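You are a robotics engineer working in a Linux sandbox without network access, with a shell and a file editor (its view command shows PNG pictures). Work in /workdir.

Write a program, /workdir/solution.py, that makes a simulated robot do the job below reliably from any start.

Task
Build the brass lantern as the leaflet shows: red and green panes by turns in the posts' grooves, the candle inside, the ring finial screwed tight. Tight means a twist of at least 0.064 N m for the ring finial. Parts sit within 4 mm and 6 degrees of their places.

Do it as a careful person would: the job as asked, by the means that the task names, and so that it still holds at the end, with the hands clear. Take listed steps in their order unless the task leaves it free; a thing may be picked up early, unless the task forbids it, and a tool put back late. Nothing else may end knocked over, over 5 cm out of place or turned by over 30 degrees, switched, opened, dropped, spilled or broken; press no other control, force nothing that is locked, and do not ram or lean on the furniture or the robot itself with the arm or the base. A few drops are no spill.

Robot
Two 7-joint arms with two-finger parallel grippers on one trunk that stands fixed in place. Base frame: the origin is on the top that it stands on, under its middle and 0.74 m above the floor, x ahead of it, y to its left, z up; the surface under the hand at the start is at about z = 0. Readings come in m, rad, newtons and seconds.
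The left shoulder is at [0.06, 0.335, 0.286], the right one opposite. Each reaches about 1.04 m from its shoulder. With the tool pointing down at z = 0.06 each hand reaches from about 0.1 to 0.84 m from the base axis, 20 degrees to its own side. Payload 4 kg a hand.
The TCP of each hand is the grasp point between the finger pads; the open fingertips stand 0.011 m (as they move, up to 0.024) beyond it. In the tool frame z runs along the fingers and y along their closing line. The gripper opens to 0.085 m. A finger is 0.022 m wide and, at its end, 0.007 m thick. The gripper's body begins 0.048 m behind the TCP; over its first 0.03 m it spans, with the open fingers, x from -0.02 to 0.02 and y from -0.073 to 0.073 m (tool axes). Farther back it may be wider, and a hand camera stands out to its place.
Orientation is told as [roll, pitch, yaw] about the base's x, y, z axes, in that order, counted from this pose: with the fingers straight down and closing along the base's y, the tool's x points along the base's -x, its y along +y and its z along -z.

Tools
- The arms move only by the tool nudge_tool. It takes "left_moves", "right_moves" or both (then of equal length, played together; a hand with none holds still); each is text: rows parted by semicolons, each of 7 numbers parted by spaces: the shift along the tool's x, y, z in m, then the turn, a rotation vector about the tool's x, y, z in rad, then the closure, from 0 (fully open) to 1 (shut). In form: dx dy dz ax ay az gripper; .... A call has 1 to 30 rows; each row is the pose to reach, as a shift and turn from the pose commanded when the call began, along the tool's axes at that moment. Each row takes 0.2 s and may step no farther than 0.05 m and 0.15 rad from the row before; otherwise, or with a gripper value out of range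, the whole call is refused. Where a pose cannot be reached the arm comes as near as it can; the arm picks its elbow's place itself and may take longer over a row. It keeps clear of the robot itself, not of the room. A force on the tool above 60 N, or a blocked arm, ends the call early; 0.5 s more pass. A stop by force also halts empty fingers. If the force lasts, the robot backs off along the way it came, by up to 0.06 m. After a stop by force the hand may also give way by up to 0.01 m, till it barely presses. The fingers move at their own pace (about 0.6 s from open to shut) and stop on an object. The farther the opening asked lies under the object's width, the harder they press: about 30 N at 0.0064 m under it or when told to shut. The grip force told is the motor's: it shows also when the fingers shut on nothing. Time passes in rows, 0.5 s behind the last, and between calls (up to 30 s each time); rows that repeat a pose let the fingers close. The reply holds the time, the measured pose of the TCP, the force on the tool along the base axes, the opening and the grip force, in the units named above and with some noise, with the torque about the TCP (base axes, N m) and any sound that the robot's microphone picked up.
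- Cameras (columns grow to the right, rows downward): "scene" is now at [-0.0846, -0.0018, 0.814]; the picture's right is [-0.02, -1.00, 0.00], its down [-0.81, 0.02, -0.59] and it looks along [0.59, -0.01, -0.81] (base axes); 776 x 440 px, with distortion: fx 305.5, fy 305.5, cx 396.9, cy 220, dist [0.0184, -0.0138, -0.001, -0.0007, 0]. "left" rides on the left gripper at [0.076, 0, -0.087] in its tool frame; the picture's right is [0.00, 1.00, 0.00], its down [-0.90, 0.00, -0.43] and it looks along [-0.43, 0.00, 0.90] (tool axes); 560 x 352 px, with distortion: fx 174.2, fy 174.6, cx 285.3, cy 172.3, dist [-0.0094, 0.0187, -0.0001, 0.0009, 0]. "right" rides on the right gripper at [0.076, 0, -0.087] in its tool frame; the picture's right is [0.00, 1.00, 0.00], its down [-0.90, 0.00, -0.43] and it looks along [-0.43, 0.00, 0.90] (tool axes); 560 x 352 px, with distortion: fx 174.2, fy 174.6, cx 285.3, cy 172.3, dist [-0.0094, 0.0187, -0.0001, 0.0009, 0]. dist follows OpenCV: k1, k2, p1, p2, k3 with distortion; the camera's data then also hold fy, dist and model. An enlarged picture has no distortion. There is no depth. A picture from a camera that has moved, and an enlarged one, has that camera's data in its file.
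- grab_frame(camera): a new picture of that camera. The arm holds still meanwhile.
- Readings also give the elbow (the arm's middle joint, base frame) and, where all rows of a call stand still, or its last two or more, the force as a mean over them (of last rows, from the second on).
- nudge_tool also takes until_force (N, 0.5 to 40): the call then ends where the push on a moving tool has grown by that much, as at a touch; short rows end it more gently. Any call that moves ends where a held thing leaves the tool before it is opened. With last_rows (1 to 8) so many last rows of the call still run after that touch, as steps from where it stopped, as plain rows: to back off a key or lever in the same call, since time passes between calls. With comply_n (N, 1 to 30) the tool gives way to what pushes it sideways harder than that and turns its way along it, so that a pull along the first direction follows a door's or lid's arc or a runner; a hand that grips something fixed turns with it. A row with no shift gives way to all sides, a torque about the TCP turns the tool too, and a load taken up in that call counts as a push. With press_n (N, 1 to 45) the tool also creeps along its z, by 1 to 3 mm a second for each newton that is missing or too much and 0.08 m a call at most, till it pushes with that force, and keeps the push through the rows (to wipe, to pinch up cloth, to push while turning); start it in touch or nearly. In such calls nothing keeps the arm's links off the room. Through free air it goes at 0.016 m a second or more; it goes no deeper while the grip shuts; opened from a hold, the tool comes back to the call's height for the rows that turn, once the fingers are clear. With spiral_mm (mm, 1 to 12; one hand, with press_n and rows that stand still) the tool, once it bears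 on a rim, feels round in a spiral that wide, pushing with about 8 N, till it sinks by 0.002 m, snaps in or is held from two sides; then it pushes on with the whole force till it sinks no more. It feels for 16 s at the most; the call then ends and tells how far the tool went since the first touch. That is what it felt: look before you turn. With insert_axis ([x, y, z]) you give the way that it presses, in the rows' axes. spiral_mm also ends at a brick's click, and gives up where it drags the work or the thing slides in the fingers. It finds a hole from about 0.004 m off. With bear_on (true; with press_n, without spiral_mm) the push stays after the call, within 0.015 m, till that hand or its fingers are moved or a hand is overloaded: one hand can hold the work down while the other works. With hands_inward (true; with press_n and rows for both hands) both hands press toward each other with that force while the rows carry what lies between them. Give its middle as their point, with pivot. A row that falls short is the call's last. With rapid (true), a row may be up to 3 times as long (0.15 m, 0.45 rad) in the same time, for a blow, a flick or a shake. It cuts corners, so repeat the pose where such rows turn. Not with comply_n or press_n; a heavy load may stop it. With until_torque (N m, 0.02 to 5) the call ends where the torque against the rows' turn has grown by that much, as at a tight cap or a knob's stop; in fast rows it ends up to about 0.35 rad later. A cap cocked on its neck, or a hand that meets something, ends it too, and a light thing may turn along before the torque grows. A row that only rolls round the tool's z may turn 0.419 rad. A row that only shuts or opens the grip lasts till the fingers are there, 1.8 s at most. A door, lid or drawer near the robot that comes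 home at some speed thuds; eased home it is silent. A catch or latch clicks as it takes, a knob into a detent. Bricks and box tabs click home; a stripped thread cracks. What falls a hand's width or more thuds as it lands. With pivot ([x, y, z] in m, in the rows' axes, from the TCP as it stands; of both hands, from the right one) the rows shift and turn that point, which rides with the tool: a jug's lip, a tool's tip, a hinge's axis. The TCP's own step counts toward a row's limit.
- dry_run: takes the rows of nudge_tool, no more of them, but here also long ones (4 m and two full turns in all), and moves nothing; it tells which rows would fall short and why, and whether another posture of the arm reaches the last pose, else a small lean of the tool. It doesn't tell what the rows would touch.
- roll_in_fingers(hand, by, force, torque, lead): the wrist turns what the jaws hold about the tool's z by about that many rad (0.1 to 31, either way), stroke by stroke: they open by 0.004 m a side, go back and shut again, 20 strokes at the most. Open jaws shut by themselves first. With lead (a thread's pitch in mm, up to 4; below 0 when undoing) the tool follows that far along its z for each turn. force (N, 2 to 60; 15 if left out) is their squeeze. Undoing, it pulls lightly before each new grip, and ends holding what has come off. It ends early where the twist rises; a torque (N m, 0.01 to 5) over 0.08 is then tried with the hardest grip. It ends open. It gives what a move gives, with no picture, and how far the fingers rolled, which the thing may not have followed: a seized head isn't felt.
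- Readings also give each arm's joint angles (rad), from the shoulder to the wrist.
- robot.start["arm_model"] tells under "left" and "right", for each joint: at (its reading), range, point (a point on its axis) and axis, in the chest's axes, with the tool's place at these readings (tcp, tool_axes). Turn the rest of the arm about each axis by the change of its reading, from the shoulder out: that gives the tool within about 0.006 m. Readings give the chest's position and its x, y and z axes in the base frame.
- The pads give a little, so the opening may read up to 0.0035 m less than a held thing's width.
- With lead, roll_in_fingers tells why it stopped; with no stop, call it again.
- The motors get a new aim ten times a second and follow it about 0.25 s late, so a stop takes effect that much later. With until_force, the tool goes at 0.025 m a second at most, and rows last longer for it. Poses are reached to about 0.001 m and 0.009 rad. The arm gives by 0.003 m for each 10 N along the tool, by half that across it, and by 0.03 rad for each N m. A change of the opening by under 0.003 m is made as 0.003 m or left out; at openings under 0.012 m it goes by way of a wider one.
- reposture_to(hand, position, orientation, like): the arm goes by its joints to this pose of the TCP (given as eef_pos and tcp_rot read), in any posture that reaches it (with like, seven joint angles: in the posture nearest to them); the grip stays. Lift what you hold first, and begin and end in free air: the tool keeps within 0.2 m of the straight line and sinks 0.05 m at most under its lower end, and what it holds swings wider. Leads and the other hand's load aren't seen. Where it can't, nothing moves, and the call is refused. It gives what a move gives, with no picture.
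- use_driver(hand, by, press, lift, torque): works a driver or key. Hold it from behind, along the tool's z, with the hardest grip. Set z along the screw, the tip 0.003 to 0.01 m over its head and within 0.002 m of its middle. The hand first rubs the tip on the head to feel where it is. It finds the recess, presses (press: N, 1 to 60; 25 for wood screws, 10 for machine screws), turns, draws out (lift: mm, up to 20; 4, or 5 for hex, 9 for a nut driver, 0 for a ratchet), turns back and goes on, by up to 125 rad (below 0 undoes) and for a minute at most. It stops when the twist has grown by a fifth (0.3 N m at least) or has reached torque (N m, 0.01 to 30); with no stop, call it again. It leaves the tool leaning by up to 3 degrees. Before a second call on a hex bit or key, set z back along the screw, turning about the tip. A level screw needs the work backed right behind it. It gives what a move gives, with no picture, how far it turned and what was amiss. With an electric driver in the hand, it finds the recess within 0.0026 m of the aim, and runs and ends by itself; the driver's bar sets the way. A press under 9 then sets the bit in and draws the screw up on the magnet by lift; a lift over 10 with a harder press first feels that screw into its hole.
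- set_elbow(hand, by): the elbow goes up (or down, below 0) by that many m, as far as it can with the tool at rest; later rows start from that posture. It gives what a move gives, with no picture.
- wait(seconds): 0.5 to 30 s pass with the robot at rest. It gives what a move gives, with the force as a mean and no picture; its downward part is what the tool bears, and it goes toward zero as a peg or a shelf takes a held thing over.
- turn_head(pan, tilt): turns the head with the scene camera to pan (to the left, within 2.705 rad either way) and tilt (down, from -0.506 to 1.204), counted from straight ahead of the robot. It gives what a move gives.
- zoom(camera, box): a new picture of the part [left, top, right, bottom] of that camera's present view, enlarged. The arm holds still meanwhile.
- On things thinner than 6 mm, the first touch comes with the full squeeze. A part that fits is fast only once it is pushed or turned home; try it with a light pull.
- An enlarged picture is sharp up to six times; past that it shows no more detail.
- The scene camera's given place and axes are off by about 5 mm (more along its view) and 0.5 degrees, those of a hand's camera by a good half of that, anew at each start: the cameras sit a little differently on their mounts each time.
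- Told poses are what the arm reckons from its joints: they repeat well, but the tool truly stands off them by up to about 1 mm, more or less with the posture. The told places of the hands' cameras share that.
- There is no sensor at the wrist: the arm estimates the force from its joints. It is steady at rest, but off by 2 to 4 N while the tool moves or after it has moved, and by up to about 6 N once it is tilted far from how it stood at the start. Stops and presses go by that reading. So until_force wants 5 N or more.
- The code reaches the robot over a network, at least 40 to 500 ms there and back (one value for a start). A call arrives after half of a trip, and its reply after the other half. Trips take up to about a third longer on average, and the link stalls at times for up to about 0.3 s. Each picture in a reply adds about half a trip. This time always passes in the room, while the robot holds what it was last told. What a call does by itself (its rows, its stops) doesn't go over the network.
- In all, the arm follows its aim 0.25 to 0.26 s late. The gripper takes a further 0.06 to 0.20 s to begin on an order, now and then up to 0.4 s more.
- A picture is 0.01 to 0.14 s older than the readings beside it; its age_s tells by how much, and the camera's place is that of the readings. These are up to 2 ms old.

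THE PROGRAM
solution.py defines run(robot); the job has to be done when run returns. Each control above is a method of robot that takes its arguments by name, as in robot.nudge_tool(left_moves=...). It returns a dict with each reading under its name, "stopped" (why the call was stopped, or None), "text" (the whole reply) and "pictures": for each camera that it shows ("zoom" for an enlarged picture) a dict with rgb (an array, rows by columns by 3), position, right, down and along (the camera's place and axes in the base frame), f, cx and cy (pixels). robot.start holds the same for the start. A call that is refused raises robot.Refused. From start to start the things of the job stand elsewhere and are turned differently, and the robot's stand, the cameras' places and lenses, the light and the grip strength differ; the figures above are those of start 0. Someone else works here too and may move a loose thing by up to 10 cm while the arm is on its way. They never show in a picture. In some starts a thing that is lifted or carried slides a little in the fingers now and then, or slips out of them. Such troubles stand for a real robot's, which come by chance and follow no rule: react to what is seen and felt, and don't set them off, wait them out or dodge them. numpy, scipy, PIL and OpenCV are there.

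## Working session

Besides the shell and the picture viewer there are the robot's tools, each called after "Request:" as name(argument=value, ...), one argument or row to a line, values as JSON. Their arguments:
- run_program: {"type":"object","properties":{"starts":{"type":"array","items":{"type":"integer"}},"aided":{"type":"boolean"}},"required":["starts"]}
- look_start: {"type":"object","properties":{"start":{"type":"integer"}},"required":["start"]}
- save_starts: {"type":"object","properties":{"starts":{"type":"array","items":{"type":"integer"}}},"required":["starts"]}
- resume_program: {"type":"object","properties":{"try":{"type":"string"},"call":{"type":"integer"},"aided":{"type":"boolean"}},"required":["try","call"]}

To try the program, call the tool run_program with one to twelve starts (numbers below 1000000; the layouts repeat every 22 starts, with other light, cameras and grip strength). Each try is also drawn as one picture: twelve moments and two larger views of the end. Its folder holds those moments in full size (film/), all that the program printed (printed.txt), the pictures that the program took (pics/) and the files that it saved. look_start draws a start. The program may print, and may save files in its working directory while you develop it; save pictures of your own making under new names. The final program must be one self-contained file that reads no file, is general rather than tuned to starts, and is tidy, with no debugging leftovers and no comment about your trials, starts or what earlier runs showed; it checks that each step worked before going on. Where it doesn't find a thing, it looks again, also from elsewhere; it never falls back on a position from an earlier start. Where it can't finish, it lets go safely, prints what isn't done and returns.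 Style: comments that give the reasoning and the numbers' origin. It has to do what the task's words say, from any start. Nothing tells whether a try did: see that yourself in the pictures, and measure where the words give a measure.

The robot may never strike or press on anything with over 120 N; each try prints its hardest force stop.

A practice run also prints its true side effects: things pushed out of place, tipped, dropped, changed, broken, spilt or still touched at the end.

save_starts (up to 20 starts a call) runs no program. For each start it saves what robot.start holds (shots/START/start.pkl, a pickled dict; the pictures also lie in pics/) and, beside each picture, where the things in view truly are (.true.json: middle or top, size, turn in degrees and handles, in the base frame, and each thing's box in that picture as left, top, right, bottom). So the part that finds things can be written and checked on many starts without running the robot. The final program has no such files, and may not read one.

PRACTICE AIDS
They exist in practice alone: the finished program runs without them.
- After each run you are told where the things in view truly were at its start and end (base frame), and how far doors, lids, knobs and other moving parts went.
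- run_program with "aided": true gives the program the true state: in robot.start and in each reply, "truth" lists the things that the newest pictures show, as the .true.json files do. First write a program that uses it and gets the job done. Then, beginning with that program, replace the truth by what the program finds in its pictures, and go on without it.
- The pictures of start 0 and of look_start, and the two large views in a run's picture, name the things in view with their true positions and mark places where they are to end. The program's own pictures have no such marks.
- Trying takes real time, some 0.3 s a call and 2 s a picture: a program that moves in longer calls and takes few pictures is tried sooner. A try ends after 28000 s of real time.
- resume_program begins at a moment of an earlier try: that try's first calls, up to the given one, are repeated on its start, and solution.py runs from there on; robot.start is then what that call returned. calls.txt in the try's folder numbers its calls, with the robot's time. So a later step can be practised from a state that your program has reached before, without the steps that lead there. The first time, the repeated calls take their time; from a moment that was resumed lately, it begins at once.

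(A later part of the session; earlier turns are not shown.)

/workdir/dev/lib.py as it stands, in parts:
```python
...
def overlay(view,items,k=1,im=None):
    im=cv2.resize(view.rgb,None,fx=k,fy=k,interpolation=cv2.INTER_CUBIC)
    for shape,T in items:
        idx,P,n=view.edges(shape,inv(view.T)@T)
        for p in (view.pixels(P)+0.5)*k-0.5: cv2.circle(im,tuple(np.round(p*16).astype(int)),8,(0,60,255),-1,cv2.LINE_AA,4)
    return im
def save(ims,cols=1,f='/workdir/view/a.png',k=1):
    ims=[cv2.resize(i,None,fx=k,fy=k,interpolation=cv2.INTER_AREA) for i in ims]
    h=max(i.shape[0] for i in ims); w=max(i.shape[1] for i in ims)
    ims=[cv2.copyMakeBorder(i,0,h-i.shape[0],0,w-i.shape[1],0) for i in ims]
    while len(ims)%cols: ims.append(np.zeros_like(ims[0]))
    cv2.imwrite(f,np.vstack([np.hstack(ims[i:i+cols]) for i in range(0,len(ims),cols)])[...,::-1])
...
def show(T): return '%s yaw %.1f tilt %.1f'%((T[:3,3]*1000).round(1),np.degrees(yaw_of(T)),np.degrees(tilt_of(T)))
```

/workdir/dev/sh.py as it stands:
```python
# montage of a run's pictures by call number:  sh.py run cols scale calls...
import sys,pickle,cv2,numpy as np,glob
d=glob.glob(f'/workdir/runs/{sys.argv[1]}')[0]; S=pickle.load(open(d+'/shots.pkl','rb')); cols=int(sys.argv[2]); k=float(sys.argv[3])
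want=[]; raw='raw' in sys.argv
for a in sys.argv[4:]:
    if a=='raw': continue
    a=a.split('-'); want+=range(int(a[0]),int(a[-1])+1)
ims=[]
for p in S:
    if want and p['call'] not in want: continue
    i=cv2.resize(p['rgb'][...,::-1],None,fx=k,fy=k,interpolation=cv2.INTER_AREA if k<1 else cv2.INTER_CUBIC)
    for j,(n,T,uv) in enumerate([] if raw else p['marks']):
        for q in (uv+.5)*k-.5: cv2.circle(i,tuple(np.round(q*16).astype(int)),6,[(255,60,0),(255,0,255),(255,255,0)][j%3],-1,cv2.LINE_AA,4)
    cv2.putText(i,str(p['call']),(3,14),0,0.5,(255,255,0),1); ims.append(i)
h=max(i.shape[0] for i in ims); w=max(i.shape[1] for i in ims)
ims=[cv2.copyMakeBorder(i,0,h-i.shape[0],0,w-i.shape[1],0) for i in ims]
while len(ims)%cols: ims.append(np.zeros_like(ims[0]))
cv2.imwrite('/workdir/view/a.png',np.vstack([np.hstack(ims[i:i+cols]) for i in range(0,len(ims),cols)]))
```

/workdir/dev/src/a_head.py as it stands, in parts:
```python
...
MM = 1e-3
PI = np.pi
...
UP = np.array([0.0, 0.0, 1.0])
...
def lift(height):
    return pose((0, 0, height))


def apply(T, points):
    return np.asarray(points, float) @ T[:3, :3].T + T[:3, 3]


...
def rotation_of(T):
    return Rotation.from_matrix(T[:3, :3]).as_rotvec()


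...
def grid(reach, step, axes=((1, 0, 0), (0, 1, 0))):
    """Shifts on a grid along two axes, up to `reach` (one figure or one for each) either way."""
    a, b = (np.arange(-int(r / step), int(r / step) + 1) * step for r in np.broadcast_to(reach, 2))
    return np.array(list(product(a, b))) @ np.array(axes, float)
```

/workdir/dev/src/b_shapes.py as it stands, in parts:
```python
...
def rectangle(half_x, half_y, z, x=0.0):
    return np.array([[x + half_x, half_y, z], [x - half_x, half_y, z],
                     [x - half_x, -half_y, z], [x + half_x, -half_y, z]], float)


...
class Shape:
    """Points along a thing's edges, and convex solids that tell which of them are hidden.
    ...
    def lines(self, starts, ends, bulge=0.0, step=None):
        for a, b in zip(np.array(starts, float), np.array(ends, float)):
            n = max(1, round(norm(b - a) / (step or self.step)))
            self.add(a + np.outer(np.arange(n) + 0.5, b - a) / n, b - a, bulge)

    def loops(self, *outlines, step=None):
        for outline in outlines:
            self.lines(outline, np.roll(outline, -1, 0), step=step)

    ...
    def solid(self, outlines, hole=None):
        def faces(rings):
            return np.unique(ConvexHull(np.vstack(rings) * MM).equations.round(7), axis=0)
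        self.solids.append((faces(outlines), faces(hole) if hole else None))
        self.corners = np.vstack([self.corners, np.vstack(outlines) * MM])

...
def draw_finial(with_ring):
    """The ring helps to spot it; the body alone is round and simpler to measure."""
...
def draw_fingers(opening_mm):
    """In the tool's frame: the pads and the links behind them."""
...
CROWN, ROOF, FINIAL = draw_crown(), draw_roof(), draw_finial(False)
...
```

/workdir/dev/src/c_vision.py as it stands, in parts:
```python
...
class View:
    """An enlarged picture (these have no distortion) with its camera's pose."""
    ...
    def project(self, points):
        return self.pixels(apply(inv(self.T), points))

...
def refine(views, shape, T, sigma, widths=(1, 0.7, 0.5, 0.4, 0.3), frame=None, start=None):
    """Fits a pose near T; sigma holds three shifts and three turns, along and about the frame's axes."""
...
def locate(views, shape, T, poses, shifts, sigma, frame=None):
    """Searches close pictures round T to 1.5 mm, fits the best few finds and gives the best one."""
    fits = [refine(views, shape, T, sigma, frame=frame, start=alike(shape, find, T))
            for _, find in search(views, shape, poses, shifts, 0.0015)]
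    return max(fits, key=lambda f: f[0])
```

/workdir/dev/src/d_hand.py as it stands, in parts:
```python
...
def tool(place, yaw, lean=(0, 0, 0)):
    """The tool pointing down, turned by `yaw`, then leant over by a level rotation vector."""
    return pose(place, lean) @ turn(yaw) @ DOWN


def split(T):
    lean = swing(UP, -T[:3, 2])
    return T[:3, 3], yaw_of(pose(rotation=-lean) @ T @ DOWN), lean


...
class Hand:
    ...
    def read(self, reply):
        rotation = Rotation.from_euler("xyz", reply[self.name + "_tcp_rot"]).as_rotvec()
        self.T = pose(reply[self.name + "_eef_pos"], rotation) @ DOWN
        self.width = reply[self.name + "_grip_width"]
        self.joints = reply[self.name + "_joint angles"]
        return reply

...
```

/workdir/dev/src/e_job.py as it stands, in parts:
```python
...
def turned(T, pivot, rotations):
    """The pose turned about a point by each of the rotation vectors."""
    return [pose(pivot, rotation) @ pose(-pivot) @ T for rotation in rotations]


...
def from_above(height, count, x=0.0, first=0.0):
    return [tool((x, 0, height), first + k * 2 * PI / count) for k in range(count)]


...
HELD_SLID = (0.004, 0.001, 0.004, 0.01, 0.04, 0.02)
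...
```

View /workdir/view/a.png

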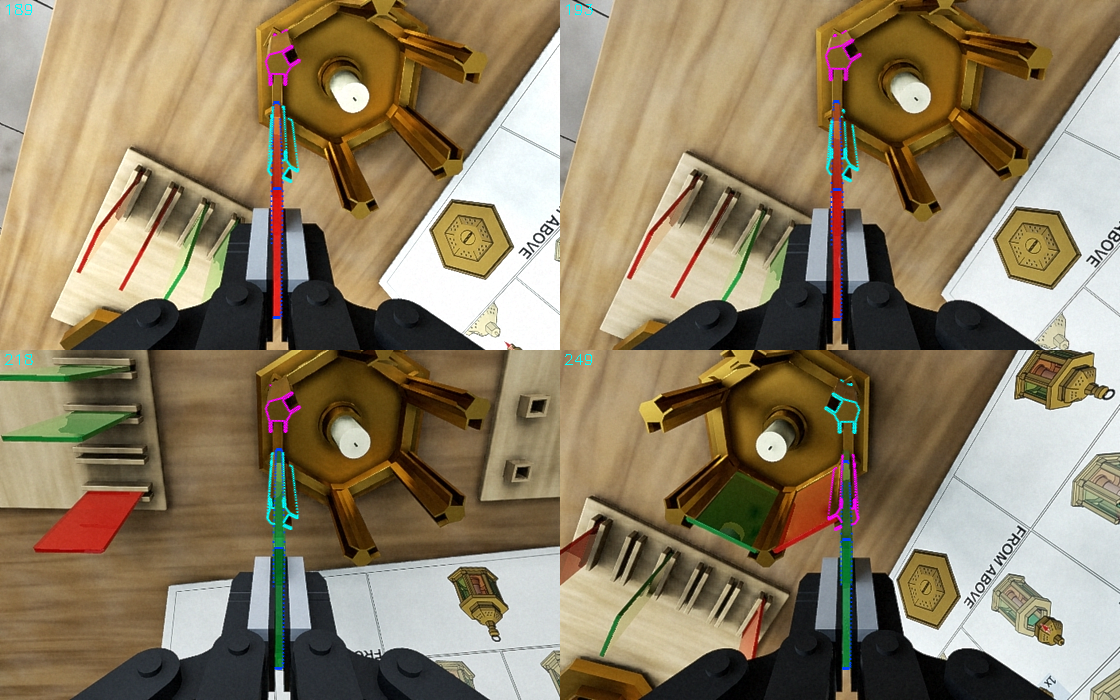

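```bash
cd /workdir && python3 -c "
import json,glob
f=sorted(glob.glob('shots/3/pics/*scene*.true.json')+glob.glob('shots/3/*scene*.true.json'))[0]; t=json.load(open(f)); print(json.dumps(t)[:900])"; echo; awk '/^\[18[7-9] |^\[19[0-9] |^\[20[01] |^\[218 |^\[219|^\[220 /' runs/018_start17/log.txt | grep '   \. ' | cut -c1-200; echo; grep -v '   \. \| cal ' runs/018_start6/log.txt | awk '/STATE red pane/{p=1} p' | grep "held\|put\|TROUBLE\|set down\|   T \|STATE" | cut -c1-120
```

```text
{"time_s": 0.0, "things": [{"name": "lantern base", "centre": [0.453, -0.001, 0.013], "size": [0.164, 0.142, 0.026], "yaw": 2.0, "tilt": 0, "foot_top_z": [0.0, 0.026], "box": [383, 223, 430, 268]}, {"name": "grooved post", "centre": [0.45, -0.26, 0.067], "size": [0.016, 0.024, 0.117], "yaw": 0.0, "tilt": 0, "foot_top_z": [0.009, 0.126], "box": [488, 222, 505, 247]}, {"name": "grooved post", "centre": [0.45, -0.207, 0.067], "size": [0.016, 0.024, 0.117], "yaw": 0.0, "tilt": 0, "foot_top_z": [0.009, 0.126], "box": [470, 222, 486, 247]}, {"name": "grooved post", "centre": [0.45, -0.154, 0.067], "size": [0.016, 0.024, 0.117], "yaw": 0.0, "tilt": 0, "foot_top_z": [0.009, 0.126], "box": [453, 221, 466, 246]}, {"name": "grooved post", "centre": [0.506, -0.26, 0.067], "size": [0.016, 0.024, 0.117], "yaw": 0.0, "tilt": 0, "foot_top_z": [0.009, 0.126], "box": [486, 206, 502, 232]}, {"name": "groov

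[187 364]    . nudge l [0.4402 0.1064 0.1148] F [-0.3, -1.2, -0.5] w 0.0032 q7 0.737  
[188 367]    . nudge l [ 0.5321 -0.0615  0.25  ] F [0.2, 0.1, -0.4] w 0.0032 q7 0.236  
[190 369]    . nudge l [ 0.5345 -0.0656  0.2375] F [-0.9, 0.0, 0.3] w 0.0032 q7 0.222  
[191 371]    . nudge l [ 0.5351 -0.0666  0.2344] F [-0.3, -1.1, -0.8] w 0.0032 q7 0.22 stopped in row 4 (left hand): the force on the tool changed by as much as was asked; the c 
[192 372]    . nudge l [ 0.5284 -0.0547  0.2465] F [-0.7, -0.6, -1.2] w 0.0032 q7 0.227  
[194 374]    . nudge l [ 0.5336 -0.0667  0.2378] F [0.1, -0.9, -1.0] w 0.0032 q7 0.227  
[195 376]    . nudge l [ 0.5339 -0.0671  0.2346] F [0.5, -2.3, -0.7] w 0.0032 q7 0.223 stopped in row 4 (left hand): the force on the tool changed by as much as was asked; the c 
[196 377]    . nudge l [ 0.5282 -0.055   0.2469] F [-0.4, -1.0, -1.0] w 0.0032 q7 0.23  
[198 379]    . nudge l [ 0.5339 -0.0668  0.237 ] F [-0.8, -1.9, -0.2] w 0.0032 q7 0.218  
[199 380]    . nudge l [ 0.5348 -0.0671  0.2342] F [-0.1, -0.8, -0.6] w 0.0032 q7 0.22 stopped in row 4 (left hand): the force on the tool changed by as much as was asked; the c 
[200 383]    . nudge l [0.4396 0.1125 0.1467] F [-1.1, -1.1, -1.2] w 0.0032 q7 0.827  
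[201 386]    . nudge l [0.4405 0.1123 0.1296] F [0.0, 0.1, -0.8] w 0.0032 q7 0.812 stopped in row 12 (left hand): the force on the tool changed by as much as was asked; the  
[219 416]    . nudge l [ 0.4906 -0.0422  0.2408] F [-0.5, -0.3, -0.4] w 0.0032 q7 -0.771  
[220 423]    . nudge l [ 0.4908 -0.0434  0.132 ] F [0.7, -1.3, 0.4] w 0.0032 q7 -0.805 stopped in row 30 (left hand): the force on the tool changed by as much as was asked; the  

[164 300] STATE red pane
[172 316] held 0.67 [-0.1  0.8 -0. ] [ 0.  -0.1 -0.2]
[172 316] held 0.77 [ 4.1  0.9 -3.5] [-0.  -2.3 -0.4]
[174 319] put red pane False [  0.7  -0.9 106.6]
[176 320] held 0.73 [ 0.2  0.  -0.2] [-0.  -0.   0.1]
[176 320] held 0.73 [ 0.3  0.  -0.3] [-0.1 -0.1  0.1]
[178 323] put red pane False [  1.1  -0.1 107.1]
[180 324] held 0.74 [ 0.   0.  -0.2] [ 0.  -0.1  0. ]
[180 324] held 0.75 [ 0.1  0.  -0.3] [ 0.  -0.2  0.1]
[182 332] put red pane False [0.4 0.2 6.1]
[185 335] STATE green pane
[192 346] held 0.82 [0.1 0.9 0.3] [ 0.2 -0.2 -0.3]
[192 346] held 0.83 [0.  0.9 0.4] [ 0.2 -0.2 -0.3]
[194 349] put green pane False [  1.3  -1.2 102.8]
[196 350] held 0.82 [-0.1  0.   0.1] [ 0.  -0.1 -0.1]
[196 350] held 0.83 [-0.1  0.   0.1] [ 0.  -0.1 -0.1]
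[198 359] put green pane False [ 0.8 -0.3  1.7]
[201 361] STATE red pane
[208 372] held 0.66 [ 0.4  0.9 -0.4] [ 0.2 -0.2 -0.2]
[208 372] held 0.76 [ 4.8  1.  -4.2] [ 0.2 -2.5 -0.4]
[210 375] put red pane False [  1.5   0.4 107. ]
[212 376] held 0.7 [0.  0.1 0.1] [-0. -0. -0.]
[212 376] held 0.78 [-4.2  0.1 -4.3] [-0.  -8.5 -0.1]
[214 379] put red pane False [  1.9   0.5 109.5]
[216 380] held 0.46 [-0.2  0.  -0.1] [-0.1  0.   0.2]
[216 380] held 0.79 [4.9 0.  3.7] [-0.2  8.4  0.2]
[218 383] put red pane False [  2.1  -0.2 105.6]
[218 383] TROUBLE the red pane does not go into its seat
[220 389] set down [575.7 237.3  28.6] y87.9 t0.2
[226 398] STATE green pane
[233 409] held 0.7 [ 0.   1.  -0.1] [ 0.3  0.1 -0.2]
[233 409] held 0.83 [ 4.4  1.  -3.7] [ 0.4 -2.2 -0.3]
[235 418] put green pane False [-0.1 -0.4  6.3]
[238 421] STATE red pane
[244 430] TROUBLE the fingers missed the red pane
[245 430] STATE red pane
[256 450] held 0.67 [ 0.2  1.  -0.1] [ 0.1 -0.2 -0.4]
[256 450] held 0.69 [  3.8   1.1 -10.3] [ 0.2 -6.8 -0.6]
[258 454] put red pane False [  1.3  -1.8 102.8]
[260 454] held 0.71 [ 0.1 -0.1 -0.1] [ 0.1 -0.3  0.1]
[260 454] held 0.72 [ 0.3 -0.1 -0.3] [ 0.2 -0.4  0.2]
[262 463] put red pane False [ 1.3 -2.3  1.8]
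[265 465] STATE green pane
[272 477] held 0.75 [0.2 0.9 0.1] [ 0.2 -0.1 -0.3]
[272 477] held 0.79 [ 4.6  1.  -3.5] [ 0.2 -2.5 -0.4]
[274 480] put green pane False [  2.3   1.1 101.6]
[276 481] held 0.83 [ 0.2  0.  -0.3] [-0.1 -0.   0.1]
[276 481] held 0.87 [ 4.7  0.  -4.1] [-0.1 -2.4 -0.1]
[278 484] put green pane False [  2.5  -0.1 105.3]
[280 485] held 0.83 [ 0.2  0.  -0.1] [ 0.  -0.1 -0. ]
[280 485] held 0.87 [ 4.5  0.1 -3.7] [ 0.  -2.4 -0.1]
[282 494] put green pane False [2.4 0.9 1.5]
[285 496] STATE crown
[294 511] held 0.62 [0.7 0.8 0.3] [ 0.  -0.  -0.1]
[294 511] held 0.63 [0.7 0.8 0.3] [ 0.1 -0.1 -0.1]
[296 515] put crown False [ 1.3 -0.5 -0.3]
[299 518] STATE roof
[309 534] held 0.53 [-0.3  0.4  0.3] [ 0.2  0.  -0.1]
[309 534] held 0.56 [-1.   0.5  1.2] [ 0.3  1.  -0.2]
[311 539] put roof False [-0.6 -0.6  0.6]
[314 542] STATE finial
[320 555] TROUBLE the finial lies on its side
[321 558] STATE finial
[326 563]    T ['every row is in reach']
[333 588] set down [ 503.1 -300.1    9.4] y-90.2 t0.2
[348 613] held 0.59 [-0.3  0.8  0.4] [0.1 0.1 0. ]
[348 613] held 0.62 [-0.7  0.8  1.1] [ 0.4  0.4 -0. ]
[350 617] put finial False [-0.5  0.3  7.4]
[350 617] STATE screw
[351 676]    T ['fingers rolled: 12.566', 'strokes: 6']
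[353 734]    T ['fingers rolled: 12.566', 'strokes: 6']
[355 794]    T ['fingers rolled: 12.566', 'strokes: 6']
[357 807]    T ['fingers rolled: 0.035', 'strokes: 2', 'stopped: the twist at the wrist rose to the torque asked for']
```

```bash
cd /workdir && grep -v '   \. \| cal ' runs/018_start1/log.txt | grep "survey\|believe\|TROUBLE\|set down\|   T \|put\|gripped" | cut -c1-250 | grep -v "gripped 0.015\|put post" | head -90; grep 'roll_' runs/018_start3/log.txt runs/018_start6/log.txt | cut -c1-260
```

```text
[10 23] survey base [(0.83, '[541. -48.   0.] y28.0 t0.0')]
[26 54] survey crown [(0.87, '[589. 347.   4.] y56.0 t0.0')]
[26 54] survey red pane [(0.8, '[433. 164.   8.] y82.5 t0.0'), (0.66, '[571. 131.   8.] y75.0 t0.0'), (0.52, '[388. 473.   8.] y112.5 t0.0'), (0.52, '[604. 122.   8.] y75.0 t0.0')]
[26 54] survey green pane [(0.78, '[469. 158.   8.] y75.0 t0.0'), (0.75, '[538. 143.   8.] y75.0 t0.0'), (0.7, '[502. 149.   8.] y75.0 t0.0')]
[43 87] survey post [(0.69, '[ 451. -204.    9.] y0.0 t0.0'), (0.67, '[ 508. -204.    9.] y0.0 t0.0'), (0.65, '[ 451. -255.    9.] y0.0 t0.0'), (0.63, '[ 451. -309.    9.] y0.0 t0.0'), (0.57, '[ 505. -255.    9.] y20.0 t0.0'), (0.57, '[ 505. -312.   
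[43 87] survey roof [(0.71, '[ 436. -411.    4.] y54.0 t0.0')]
[43 87] survey candle [(0.76, '[ 610. -288.    4.] y0.0 t0.0'), (0.44, '[ 733.  -126.    14.5] y-153.4 t90.0')]
[43 87] survey cup [(0.83, '[ 676. -426.    4.] y0.0 t0.0'), (0.48, '[ 616. -219.    4.] y0.0 t0.0')]
[43 87] survey finial [(0.54, '[ 619.5 -202.3   17.9] y16.6 t90.0')]
[45 100] believe finial 0.71 tint 0.95 [ 619.  -202.6   23. ] y82.9 t89.1 [-0.15 -0.99  0.02]
[47 103] believe finial 0.66 tint 0.96 [ 619.  -202.4   22.1] y-118.3 t90.1 [-0.15 -0.99 -0.  ]
[48 103]    T ['every row is in reach']
[52 115] gripped 0.0276 [ 615.5 -228.    34.9] y-98.4 t155.0
[55 128] set down [ 558.9 -396.6    8. ] y-89.9 t0.2
[59 136] believe finial 0.82 tint 0.93 [ 556.7 -398.     8.4] y67.4 t4.2 [0.02 0.07 1.  ]
[61 140] believe finial 0.69 tint 0.97 [ 557.1 -396.8    7.6] y67.4 t1.1 [0.   0.02 1.  ]
[63 142] believe cup 0.89 tint 0.98 [ 675.9 -426.1    0.2] y-0.0 t2.3 [0.04 0.01 1.  ]
[65 145] believe cup 0.68 tint 0.95 [ 677.  -425.8   -0.4] y0.0 t0.0 [ 0. -0.  1.]
[68 151] gripped 0.0293 [ 677.1 -425.8   35.5] y14.9 t179.8
[72 160] put cup False [ 0.4 -0.6 -0.9]
[77 166] believe candle 0.84 tint 1.0 [ 610.5 -287.9   10.2] y-0.0 t0.6 [-0.01 -0.    1.  ]
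[79 169] believe candle 0.77 tint 0.86 [ 609.6 -288.2    9.1] y-0.0 t0.3 [0.01 0.   1.  ]
[82 175] gripped 0.0208 [ 609.5 -288.1   72.6] y15.1 t179.6
[86 184] put candle False [0.5 0.1 0.4]
[91 190] believe post 0.59 tint 0.94 [ 451.1 -309.5    8.8] y-0.4 t0.3 [-0.   -0.01  1.  ]
[99 222]    T ["right joints allow a turn about the tool's z of: [4.887, -2.094]", 'the right tool went since the first touch: [0.0011, 0.001, -0.0009]']
[105 230] believe post 0.58 tint 0.95 [ 450.6 -256.6    8.7] y-0.2 t0.3 [-0. -0.  1.]
[117 252] believe post 0.56 tint 0.93 [ 448.9 -203.6    8.7] y0.2 t0.3 [-0.   -0.01  1.  ]
[129 275] believe post 0.36 tint 0.74 [ 501.9 -312.     9.1] y-75.4 t0.5 [ 0.01 -0.    1.  ]
[129 275] TROUBLE the post is not where it was seen
[132 280] believe post 0.61 tint 0.9 [ 504.3 -256.2    8.6] y0.6 t0.3 [ 0. -0.  1.]
[144 302] believe post 0.64 tint 0.97 [ 503.3 -203.4    8.6] y0.5 t0.3 [ 0.   -0.01  1.  ]
[158 325] survey post [(0.51, '[ 502.  -308.5    9. ] y0.0 t0.0'), (0.44, '[ 292.  -542.5   10.3] y90.0 t90.0')]
[160 341] believe post 0.65 tint 0.98 [ 503.3 -308.9    8.5] y1.3 t0.2 [ 0. -0.  1.]
[174 371] believe red pane 0.21 tint 0.93 [375.  474.3   8. ] y122.3 t0.2 [-0. -0.  1.]
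[174 371] TROUBLE the red pane is not where it was seen
[177 376] believe red pane 0.85 tint 0.9 [436.  165.3   9.1] y76.2 t0.2 [-0. -0.  1.]
[180 381] gripped 0.0032 [435.6 165.  114.3] y-104.0 t179.8
[184 394] put red pane False [-0.7 -0.6  0.9]
[189 400] believe green pane 0.83 tint 0.7 [469.7 156.9   9.1] y76.1 t0.2 [ 0. -0.  1.]
[192 406] gripped 0.0032 [469.9 156.7 114.9] y-103.8 t180.0
[196 418] put green pane False [-1.7 -0.1  1. ]
[201 424] believe red pane 0.86 tint 0.93 [571.9 131.6   9.4] y76.2 t0.1 [ 0. -0.  1.]
[204 429] gripped 0.0032 [571.9 132.1 114.7] y-103.9 t179.8
[208 442] put red pane False [-0.3  0.2  1.1]
[213 447] believe green pane 0.88 tint 0.64 [504.2 148.3   8.9] y76.2 t0.3 [-0. -0.  1.]
[216 452] gripped 0.0032 [503.7 148.3 114.2] y-103.8 t179.9
[220 465] put green pane False [-0.8  0.5  0.9]
[227 475] survey red pane [(0.69, '[607. 128.   8.] y75.0 t0.0'), (0.51, '[384.3 418.3   5.5] y24.0 t90.0')]
[229 482] believe red pane 0.81 tint 0.94 [606.  123.6   9.1] y76.0 t0.1 [-0. -0.  1.]
[232 487] gripped 0.0032 [605.6 123.3 114.4] y-104.1 t179.8
[236 502] put red pane False [-0.8  0.4  1.2]
[242 514] believe green pane 0.82 tint 0.76 [535.  141.4   8.9] y76.2 t0.1 [-0.  0.  1.]
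[245 520] gripped 0.0032 [535.2 141.4 113.2] y76.1 t179.7
[249 527] put green pane False [  1.3   0.5 102.1]
[253 532] put green pane False [  1.4  -0.6 106.5]
[257 537] put green pane False [  1.3  -0.4 104.2]
[257 537] TROUBLE the green pane does not go into its seat
[259 543] set down [534.1 141.9  27.5] y76.5 t0.2
[267 554] survey base []
[271 562] survey base []
[275 570] survey base [(0.42, '[544. -44.   0.] y28.0 t0.0')]
[277 577] believe green pane 0.38 tint 0.05 [531.2 149.1  27.5] y76.1 t0.5 [ 0.01 -0.    1.  ]
[277 577] TROUBLE the green pane is not where it was seen
[283 589] survey green pane [(0.7, '[634.9 117.8   5.5] y78.0 t90.0')]
[285 594] believe green pane 0.9 tint 1.0 [635.5 117.6  21. ] y76.8 t88.2 [-0.97  0.23  0.03]
[287 597] believe green pane 0.87 tint 1.0 [537.8 140.7  23.5] y-103.2 t90.0 [ 0.97 -0.23  0.  ]
[288 597]    T ['every row is in reach']
[291 609] gripped 0.06 [571.2 132.5  30.1] y167.1 t179.4
[292 610] TROUBLE the fingers missed the green pane
[298 621] survey green pane [(0.71, '[634.9 119.1   5.5] y78.0 t90.0')]
[300 625] believe green pane 0.9 tint 1.0 [635.5 118.1  22.1] y76.9 t89.5 [-0.97  0.23  0.01]
[302 628] believe green pane 0.88 tint 1.0 [537.9 141.   23.7] y-103.1 t90.2 [ 0.97 -0.23 -0.  ]
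[303 628]    T ['every row is in reach']
[306 640] gripped 0.06 [571.2 133.1  29.8] y166.8 t179.2
[307 642] TROUBLE the fingers missed the green pane
[313 654] survey green pane [(0.69, '[631.9 120.4   5.5] y78.0 t90.0')]
[315 658] believe green pane 0.9 tint 1.0 [635.3 118.8  21.8] y76.8 t88.8 [-0.97  0.23  0.02]
[317 661] believe green pane 0.88 tint 1.0 [537.8 141.9  23.8] y-103.1 t90.4 [ 0.97 -0.23 -0.01]
[318 661]    T ['every row is in reach']
[321 674] gripped 0.06 [570.9 133.4  30. ] y166.7 t179.4
[322 675] TROUBLE the fingers missed the green pane
[328 686] survey green pane [(0.7, '[631.9 120.    5.5] y78.0 t90.0')]
[330 691] believe green pane 0.9 tint 1.0 [635.6 119.2  21.6] y77.0 t88.7 [-0.97  0.23  0.02]
[332 693] believe green pane 0.87 tint 1.0 [537.9 142.2  23.6] y-103.1 t89.9 [ 0.97 -0.23  0.  ]
[333 693]    T ['every row is in reach']
[336 705] gripped 0.06 [571.5 133.8  30.4] y166.8 t179.1
[337 707] TROUBLE the fingers missed the green pane
runs/018_start3/log.txt:[325 594]    . roll_ r [ 0.4543 -0.0015  0.2522] F [-1.0, 0.8, 0.4] w 0.0411 q7 -2.712  {'fingers rolled': 12.566, 'strokes': 5}
runs/018_start3/log.txt:[327 654]    . roll_ r [ 0.4513 -0.0013  0.2505] F [-2.1, 0.6, -0.3] w 0.0411 q7 -2.716  {'fingers rolled': 12.566, 'strokes': 5}
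runs/018_start3/log.txt:[329 714]    . roll_ r [ 0.4512 -0.0019  0.2502] F [-1.5, 1.4, -0.7] w 0.0415 q7 -2.717  {'fingers rolled': 12.566, 'strokes': 5}
runs/018_start3/log.txt:[331 734]    . roll_ r [ 0.452  -0.0018  0.2502] F [-1.9, 0.6, 0.0] w 0.0415 q7 -0.14 the twist at the wrist rose to the torque asked for {'fingers rolled': 0.035, 'strokes': 2}
runs/018_start6/log.txt:[351 676]    . roll_ r [0.5758 0.0703 0.2493] F [-0.7, -1.8, 0.1] w 0.0416 q7 0.059  {'fingers rolled': 12.566, 'strokes': 6}
runs/018_start6/log.txt:[353 734]    . roll_ r [0.5757 0.0699 0.2489] F [-0.6, 0.8, 1.3] w 0.0416 q7 0.058  {'fingers rolled': 12.566, 'strokes': 6}
runs/018_start6/log.txt:[355 794]    . roll_ r [0.5766 0.0706 0.2497] F [0.0, -2.6, -1.3] w 0.0416 q7 0.056  {'fingers rolled': 12.566, 'strokes': 6}
runs/018_start6/log.txt:[357 807]    . roll_ r [0.5767 0.0705 0.2498] F [0.1, -0.6, -0.1] w 0.0416 q7 -0.14 the twist at the wrist rose to the torque asked for {'fingers rolled': 0.035, 'strokes': 2}
```

```bash
cd /workdir && python3 dev/sh.py '018_start3' 3 0.8 raw 313 322-336 && cp view/a.png view/b.png && python3 dev/sh.py '018_start6' 3 0.8 raw 314 348-362; grep -A14 "^\[350 617\] STATE" runs/018_start6/log.txt | cut -c1-200; grep "^\[32[2-4] " runs/018_start3/log.txt | cut -c1-150
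```

```text
[350 617] STATE screw
[351 676]    . roll_ r [0.5758 0.0703 0.2493] F [-0.7, -1.8, 0.1] w 0.0416 q7 0.059  {'fingers rolled': 12.566, 'strokes': 6}
[351 676]    T ['fingers rolled: 12.566', 'strokes: 6']
[353 734]    . roll_ r [0.5757 0.0699 0.2489] F [-0.6, 0.8, 1.3] w 0.0416 q7 0.058  {'fingers rolled': 12.566, 'strokes': 6}
[353 734]    T ['fingers rolled: 12.566', 'strokes: 6']
[355 794]    . roll_ r [0.5766 0.0706 0.2497] F [0.0, -2.6, -1.3] w 0.0416 q7 0.056  {'fingers rolled': 12.566, 'strokes': 6}
[355 794]    T ['fingers rolled: 12.566', 'strokes: 6']
[357 807]    . roll_ r [0.5767 0.0705 0.2498] F [0.1, -0.6, -0.1] w 0.0416 q7 -0.14 the twist at the wrist rose to the torque asked for {'fingers rolled': 0.035, 'strokes': 2}
[357 807]    T ['fingers rolled: 0.035', 'strokes: 2', 'stopped: the twist at the wrist rose to the torque asked for']
[359 808]    . nudge r [0.5767 0.0704 0.2498] F [0.1, -0.5, 0.0] w 0.0504 q7 -0.14  
[360 810]    . nudge r [0.5586 0.0567 0.2949] F [-0.2, -2.0, -0.2] w 0.0504 q7 -0.141  
[361 810] see finial 0.61 top [ 2.1 -0.2  0.9] [ 0.6 -0.2  0. ]
[362 814]    . nudge r [ 0.4513 -0.4488  0.3288] F [-0.3, 0.1, -0.3] w 0.0851 q7 0.354  
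[362 814] end real 3238 cpu 64
[322 541] held 0.39 [ 1.4 -0.5  1.3] [-0. -0. -0.]
[322 541] held 0.53 [-0.4 -1.1  4.2] [-0.  -0.1 -0. ]
[322 541] see roof 0.54 top [ 0.3 -0.1  0.3] [-0.2  0.1 -0.1]
[323 542]    . nudge r [ 0.4544 -0.0026  0.2654] F [-1.6, 0.5, -1.4] w 0.0272 q7 0.108  
[324 544]    . nudge r [ 0.4547 -0.002   0.2539] F [-2.0, 0.4, 0.4] w 0.0272 q7 0.106 stopped in row 7 (right hand): the force on the tool changed by 
[324 544] put finial False [ 0.8 -0.1  6.5]
[324 544] STATE screw
```

View /workdir/view/b.png

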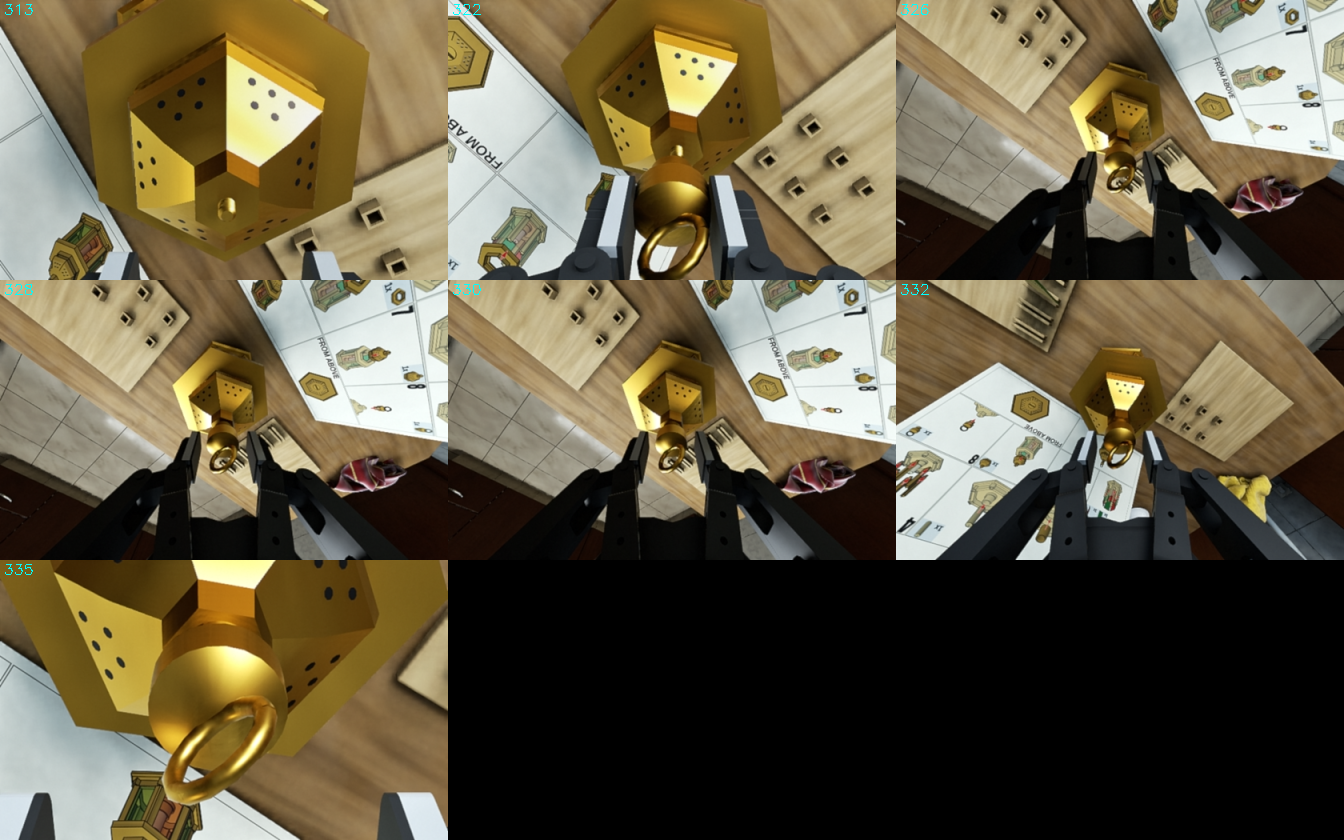

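```bash
cd /workdir && cat > dev/t_scr.py <<'E'
exec(open('/workdir/dev/lib.py').read())
exec(open('/workdir/dev/src/d_hand.py').read())
exec(open('/workdir/dev/src/e_job.py').read())
def views(run,calls):
    S=pickle.load(open(f'/workdir/runs/{run}/shots.pkl','rb')); out=[]
    for p in S:
        if p['call'] in calls:
            v=View(p,p['fix']); v.tool=p['tool']; v.call=p['call']; v.blockers=[(draw_fingers(round(p['width']/MM)),v.tool)]; v.marks=p['marks']; out.append(v)
    return out
if __name__=='__main__':
  ims=[]
  for run,st,calls in (('018_start3',324,(322,326,328,330,332)),('018_start6',350,(348,352,354,356,358))):
    base=np.array(pickle.load(open(f'/workdir/runs/{run}/states.pkl','rb'))[st]['base']['right'])
    for v in views(run,calls):
        r=[];it=[]
        for shape,z in ((CROWN,.12),(ROOF,.134),(draw_finial(True),.211)):
            T=base@lift(z); fin=shape.name=='finial'
            poses=turned(T,T[:3,3],np.outer(np.arange(0,PI,.1) if fin else np.arange(-.4,.41,.03),UP))
            if fin: poses=[lift(h)@U for U in poses for h in (-.003,0,.003)]
            s,U=locate([v],shape,T,poses,grid(0.005,0.0015),(0.003,0.003,0.004 if fin else 0.0005,0.01,0.01,5))
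            D=inv(base)@U; r.append('%s %.2f %s'%(shape.name,s,show(D))); it.append((shape,U))
        print(v.call,' | '.join(r)); ims.append(overlay(v,it,2)[150:600,330:780])
  save(ims,5,k=0.6)
E
python3 dev/t_scr.py
```

```text
322 crown 0.34 [  1.3  -0.9 119.8] yaw 0.3 tilt 0.1 | roof 0.48 [  0.9  -1.3 134.5] yaw -0.2 tilt 0.1 | finial 0.28 [ -5.7  -4.9 216.1] yaw 51.5 tilt 0.4
326 crown 0.41 [  1.7  -0.7 119.9] yaw -1.0 tilt 0.2 | roof 0.54 [  1.3  -0.5 134.2] yaw -3.3 tilt 0.3 | finial 0.59 [  2.1  -0.5 212.4] yaw 81.9 tilt 0.2
328 crown 0.40 [  0.2  -0.4 119.9] yaw -2.7 tilt 0.2 | roof 0.55 [ -0.2  -0.2 134.2] yaw -5.1 tilt 0.2 | finial 0.62 [  0.6  -0.  210.3] yaw 82.7 tilt 0.2
330 crown 0.41 [  0.6  -0.1 119.9] yaw -3.1 tilt 0.2 | roof 0.54 [  0.2   0.1 134.3] yaw -5.3 tilt 0.2 | finial 0.60 [  0.9   0.2 208.6] yaw 84.5 tilt 0.1
332 crown 0.33 [  1.5   1.1 119.9] yaw -8.6 tilt 0.2 | roof 0.41 [  0.9   0.9 134.3] yaw -9.4 tilt 0.1 | finial 0.62 [  0.9   0.5 208. ] yaw 67.5 tilt 0.2
348 crown 0.26 [  0.8  -0.4 119.9] yaw -0.1 tilt 0.3 | roof 0.45 [  0.3  -0.5 134.7] yaw -0.1 tilt 0.2 | finial 0.17 [ -2.8  -4.  216. ] yaw -53.5 tilt 0.2
352 crown 0.31 [ -0.3  -0.8 119.9] yaw -2.0 tilt 0.2 | roof 0.41 [ -0.4  -0.9 134.3] yaw -4.2 tilt 0.1 | finial 0.55 [ -0.5  -1.1 212.5] yaw -82.2 tilt 0.2
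354 crown 0.30 [ -1.   -2.  119.9] yaw -1.6 tilt 0.2 | roof 0.42 [ -0.9  -2.  134.3] yaw -3.7 tilt 0.2 | finial 0.56 [ -1.4  -2.5 209.8] yaw -68.4 tilt 0.4
356 crown 0.30 [  1.8  -0.5 119.9] yaw -5.5 tilt 0.2 | roof 0.37 [  1.8  -0.5 134.2] yaw -7.3 tilt 0.1 | finial 0.49 [  1.8  -1.  207.9] yaw -60.7 tilt 0.3
358 crown 0.33 [  1.9  -0.8 119.9] yaw -7.3 tilt 0.0 | roof 0.40 [  2.1  -0.4 134.2] yaw -7.2 tilt 0.1 | finial 0.52 [  2.   -1.  208.1] yaw 92.4 tilt 0.2
```

```bash
cd /workdir && cat > dev/t_pane2.py <<'E'
exec(open('/workdir/dev/t_scr.py').read().split("if __name__")[0])
ims=[]
for run,calls in (('018_start17',(189,218,237,249)),('018_start6',(172,192,208,233)),('018_start3',(172,204,220,245))):
    for v in views(run,calls):
        T=v.tool@inv(from_above(0.105,2)[0]); 
        c=v.project(apply(T,[(-.025,0,.0025),(-.025,0,.0975),(-.0225,0,.1),(.0225,0,.1),(.025,0,.0975)]))
        u=int(c[1,0]); im=v.rgb[:,u-18:u+18]
        im=cv2.resize(im,None,fx=3,fy=3,interpolation=cv2.INTER_CUBIC)[200:]
        for q in c: y=int((q[1]+.5)*3-200); cv2.line(im,(0,y),(14,y),(0,255,255),1)
        ims.append(im); print(v.call, round(v.f), c[:,1].round(1))
save(ims,12)
E
python3 dev/t_pane2.py
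```

```text
189 366 [103.8 191.3 203.5 320.9 320.4]
218 370 [101.  189.7 202.  320.7 320.2]
237 370 [100.7 189.2 201.5 320.3 319.8]
249 368 [102.1 189.9 202.2 320.3 319.9]
172 386 [106.6 195.3 207.1 322.  321.7]
192 386 [106.4 195.1 206.9 321.8 321.5]
208 389 [104.8 194.  205.9 321.4 321.2]
233 384 [107.9 196.  207.7 321.8 321.5]
172 379 [103.5 192.1 204.2 321.9 321.5]
204 377 [103.4 191.9 204.  320.7 320.3]
220 377 [103.6 192.2 204.2 320.9 320.5]
245 377 [103.5 192.1 204.1 320.8 320.4]
```

View /workdir/view/a.png

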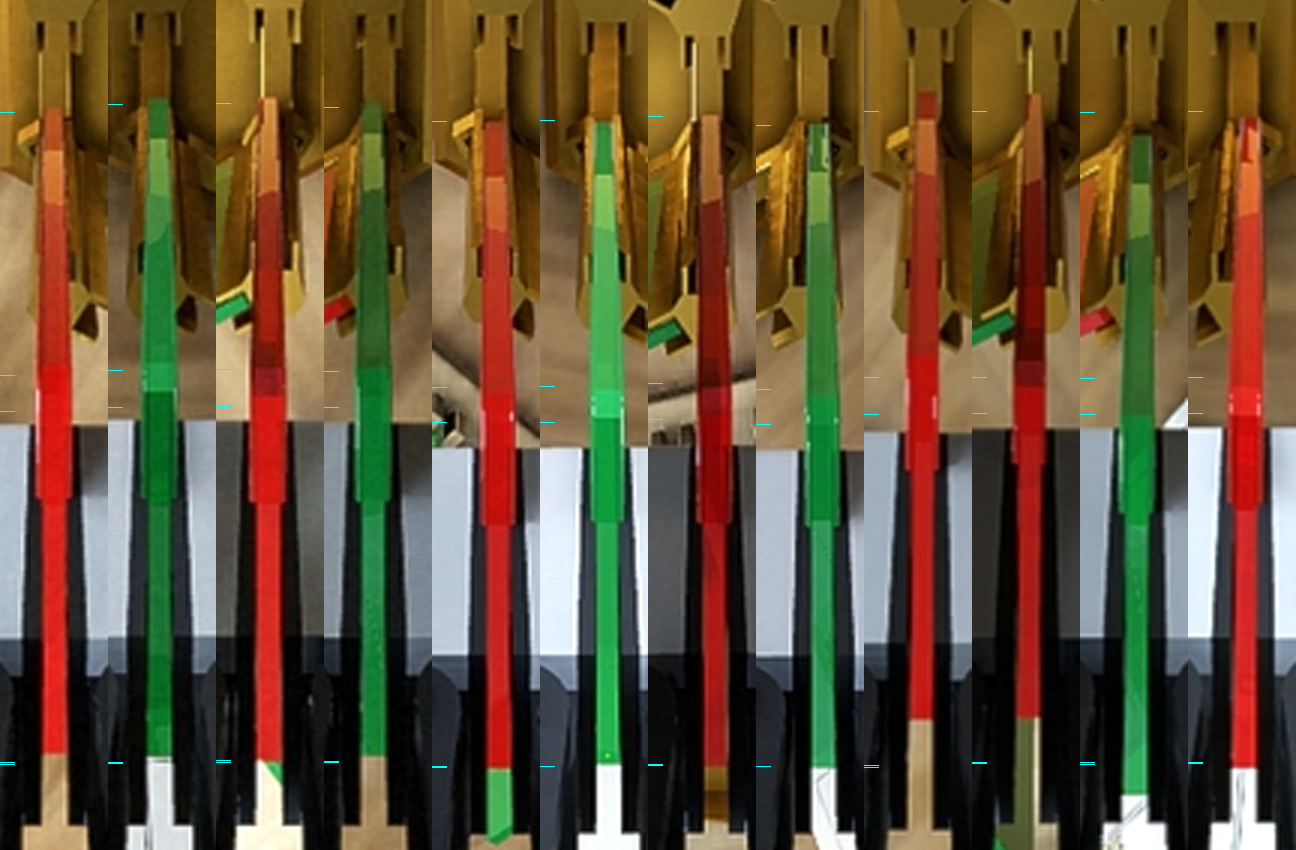

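```bash
cd /workdir && cat > dev/t_pane3.py <<'E'
exec(open('/workdir/dev/t_scr.py').read().split("if __name__")[0])
def note(*a): pass
def mk(colour,c,h):
    s = Shape(colour + " pane", colour, period=PI)
    plates = [rectangle(half, h, z) for half, z in ((25-c, 0), (25, c), (25, 100-c), (25-c, 100))]
    s.loops(plates[0], plates[3], step=1.5)
    for below, above in zip(plates, plates[1:]): s.lines(below, above, step=4)
    for plate in (plates[1], plates[2], plates[3]):
        ends = plate * (1, 0.6, 1); s.lines(ends[[0, 1]], ends[[3, 2]], step=0.06 if plate is not plates[2] else 0.12)
    s.solid(plates); return s
V=[]
import re
for run in ('018_start17','018_start6','018_start1','018_start3'):
    L=open(f'/workdir/runs/{run}/log.txt').read().split('\n'); calls=[]; arm=False
    for l in L:
        if 'gripped 0.003' in l: arm=True
        if arm and ' held ' in l: calls.append(int(l[1:].split()[0])); arm=False
    V+=[(run,v) for v in views(run,calls)]
if __name__=='__main__':
  for c,h in ((2.5,1.5),(2,1.5),(1.5,1.5),(1.5,1.75),(2,1.75),(1.5,2),(1.2,1.75),(1.75,1.75)):
    sh=mk('red',c,h); r=[]
    for run,v in V[:20]:
        T=v.tool@inv(from_above(0.105,2)[0]); pads=v.tool@lift(0.014)
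        r.append(refine([v],sh,T,(0.001,0.0008,0.001,0.005,0.005,0.01),frame=pads)[0])
    print(c,h,np.mean(r).round(3),np.round(r,2))
E
python3 dev/t_pane3.py
```

```text
2.5 1.5 0.643 [0.63 0.75 0.73 0.63 0.69 0.45 0.59 0.65 0.77 0.63 0.67 0.64 0.71 0.56 0.74 0.71 0.69 0.61 0.6  0.42]
2 1.5 0.665 [0.65 0.79 0.77 0.64 0.71 0.46 0.62 0.66 0.79 0.67 0.7  0.64 0.75 0.58 0.76 0.73 0.72 0.63 0.6  0.42]
1.5 1.5 0.629 [0.64 0.75 0.72 0.65 0.66 0.45 0.6  0.67 0.69 0.64 0.69 0.61 0.64 0.56 0.67 0.67 0.68 0.6  0.59 0.39]
1.5 1.75 0.602 [0.57 0.71 0.67 0.65 0.63 0.41 0.56 0.62 0.66 0.61 0.69 0.57 0.63 0.6  0.63 0.63 0.68 0.58 0.58 0.37]
2 1.75 0.633 [0.57 0.75 0.7  0.64 0.66 0.42 0.57 0.65 0.75 0.63 0.7  0.59 0.71 0.62 0.71 0.69 0.72 0.59 0.59 0.4 ]
1.5 2 0.541 [0.52 0.65 0.6  0.58 0.56 0.39 0.51 0.59 0.57 0.54 0.58 0.44 0.54 0.58 0.57 0.54 0.62 0.54 0.55 0.34]
1.2 1.75 0.605 [0.58 0.71 0.68 0.67 0.62 0.42 0.57 0.64 0.66 0.6  0.71 0.54 0.63 0.6  0.65 0.62 0.67 0.56 0.6  0.37]
1.75 1.75 0.618 [0.57 0.73 0.71 0.64 0.64 0.41 0.56 0.65 0.71 0.63 0.69 0.57 0.65 0.6  0.67 0.66 0.68 0.58 0.58 0.4 ]
```

```bash
cd /workdir && cat > dev/t_pane4.py <<'E'
exec(open('/workdir/dev/t_pane3.py').read().split("if __name__=='__main__':\n  for c,h")[0].replace('if __name__")[0])','if __name__")[0])'))
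sh=mk('red',2,1.5)
for run,v in V:
    T=v.tool@inv(from_above(0.105,2)[0]); pads=v.tool@lift(0.014)
    fast = refine([v], sh, T, (0.001,0.0008,0.001,0.005,0.005,0.01), frame=pads)
    swung = turned(T, pads[:3, 3], np.outer(np.linspace(-0.15, 0.15, 13), pads[:3, 1]))
    slid = locate([v], sh, T, swung, grid((0.008, 0.012), 0.0015, pads[:3, [0, 2]].T), HELD_SLID, pads)
    o=[]
    for s,U in (fast,slid):
        D = inv(pads) @ U @ inv(T) @ pads; o.append('%.2f %s %5.1f foot %s'%(s,(D[[0,2],3]*1000).round(1),np.degrees(rotation_of(D))[1],((inv(v.tool)@U)[[0,2],3]*1000).round(1)))
    print(run[4:],v.call,' | '.join(o))
E
python3 dev/t_pane4.py
```

```text
start17 189 0.65 [0.6 1.4]  -0.1 foot [  0.5 106.4] | 0.69 [ 4.4 -1.5]  -2.2 foot [  1.  103.4]
start17 218 0.79 [0.6 1. ]   0.0 foot [  0.7 106. ] | 0.79 [0.6 1. ]   0.1 foot [  0.7 106. ]
start17 237 0.77 [0.5 0.1]   0.2 foot [  0.8 105.1] | 0.77 [0.5 0.1]   0.2 foot [  0.8 105.1]
start17 249 0.64 [0.2 1.1]   0.3 foot [  0.7 106.1] | 0.76 [1.3 1.3]  -4.5 foot [ -5.7 106. ]
start17 265 0.71 [0.1 0.5]   0.2 foot [  0.3 105.5] | 0.71 [-2.8  3.8]  -2.5 foot [ -6.7 108.8]
start17 282 0.46 [-1.5 -1. ]   0.1 foot [ -1.3 104. ] | 0.69 [-0.9 -3.9]  -2.8 foot [ -5.4 101. ]
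start17 332 0.62 [ 0.8 -0.1]  -1.1 foot [ -0.9 104.9] | 0.72 [ 5.  -3.4]  -3.5 foot [ -0.6 101.4]
start6 172 0.66 [-0.9  1.1]   0.2 foot [ -0.6 106.1] | 0.73 [ 2.9 -1.9]  -1.9 foot [ -0.1 103. ]
start6 192 0.79 [-0.9  1.5]   0.1 foot [ -0.7 106.5] | 0.81 [-1.   1.7]   0.1 foot [ -0.8 106.7]
start6 208 0.67 [-0.3  0.5]   0.1 foot [ -0.3 105.5] | 0.72 [ 3.6 -2.6]  -2.1 foot [  0.3 102.3]
start6 233 0.70 [-0.8  0.9]   0.3 foot [ -0.2 105.9] | 0.78 [ 3.2 -2.2]  -1.7 foot [  0.5 102.7]
start6 256 0.64 [-0.6  0.9]   0.0 foot [ -0.5 105.9] | 0.65 [-0.7  1.1]   0.1 foot [ -0.6 106.1]
start6 272 0.75 [-0.7  1.2]   0.2 foot [ -0.4 106.2] | 0.77 [-0.8  1.4]   0.2 foot [ -0.5 106.4]
start1 182 0.58 [0.5 0.9]   0.2 foot [  0.8 105.9] | 0.60 [2.2 0.6]  -4.2 foot [ -4.5 105.3]
start1 194 0.76 [0.4 1.9]   0.1 foot [  0.5 106.9] | 0.77 [0.2 2.2]   0.2 foot [  0.5 107.2]
start1 206 0.73 [0.2 1.8]   0.2 foot [  0.5 106.8] | 0.75 [0.  2.1]   0.2 foot [  0.4 107.1]
start1 218 0.72 [0.  1.2]   0.1 foot [  0.3 106.2] | 0.72 [ 4.1 -1.9]  -2.1 foot [  0.8 103.1]
start1 234 0.63 [0.3 0.9]  -0.1 foot [  0.1 105.9] | 0.64 [0.2 1. ]  -0.1 foot [  0. 106.]
start1 247 0.60 [-1.1  0.3]   0.2 foot [ -0.7 105.3] | 0.66 [ 2.8 -2.6]  -1.9 foot [ -0.2 102.4]
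start3 172 0.42 [-1.1 -0.2]  -0.1 foot [ -1.3 104.8] | 0.68 [3.  4.7]  -0.5 foot [  2.1 109.7]
start3 192 0.72 [-2.2  0.8]   0.0 foot [ -2.1 105.8] | 0.72 [ 1.9 -2.2]  -2.3 foot [ -1.7 102.7]
start3 204 0.52 [2.1 0.7]   0.3 foot [  2.6 105.7] | 0.75 [-1.5  8.2]   1.7 foot [  1.2 113.2]
start3 220 0.54 [-1.5  0.8]  -0.7 foot [ -2.5 105.8] | 0.75 [-3.8  1.2]  -6.4 foot [-14.  105.7]
start3 245 0.66 [-1.2  1. ]   0.1 foot [ -1.1 106. ] | 0.66 [-1.4  1.2]   0.1 foot [ -1.2 106.2]
start3 272 0.74 [-1.6  2. ]   0.0 foot [ -1.6 107. ] | 0.75 [-1.9  2.3]   0.1 foot [ -1.8 107.3]
```

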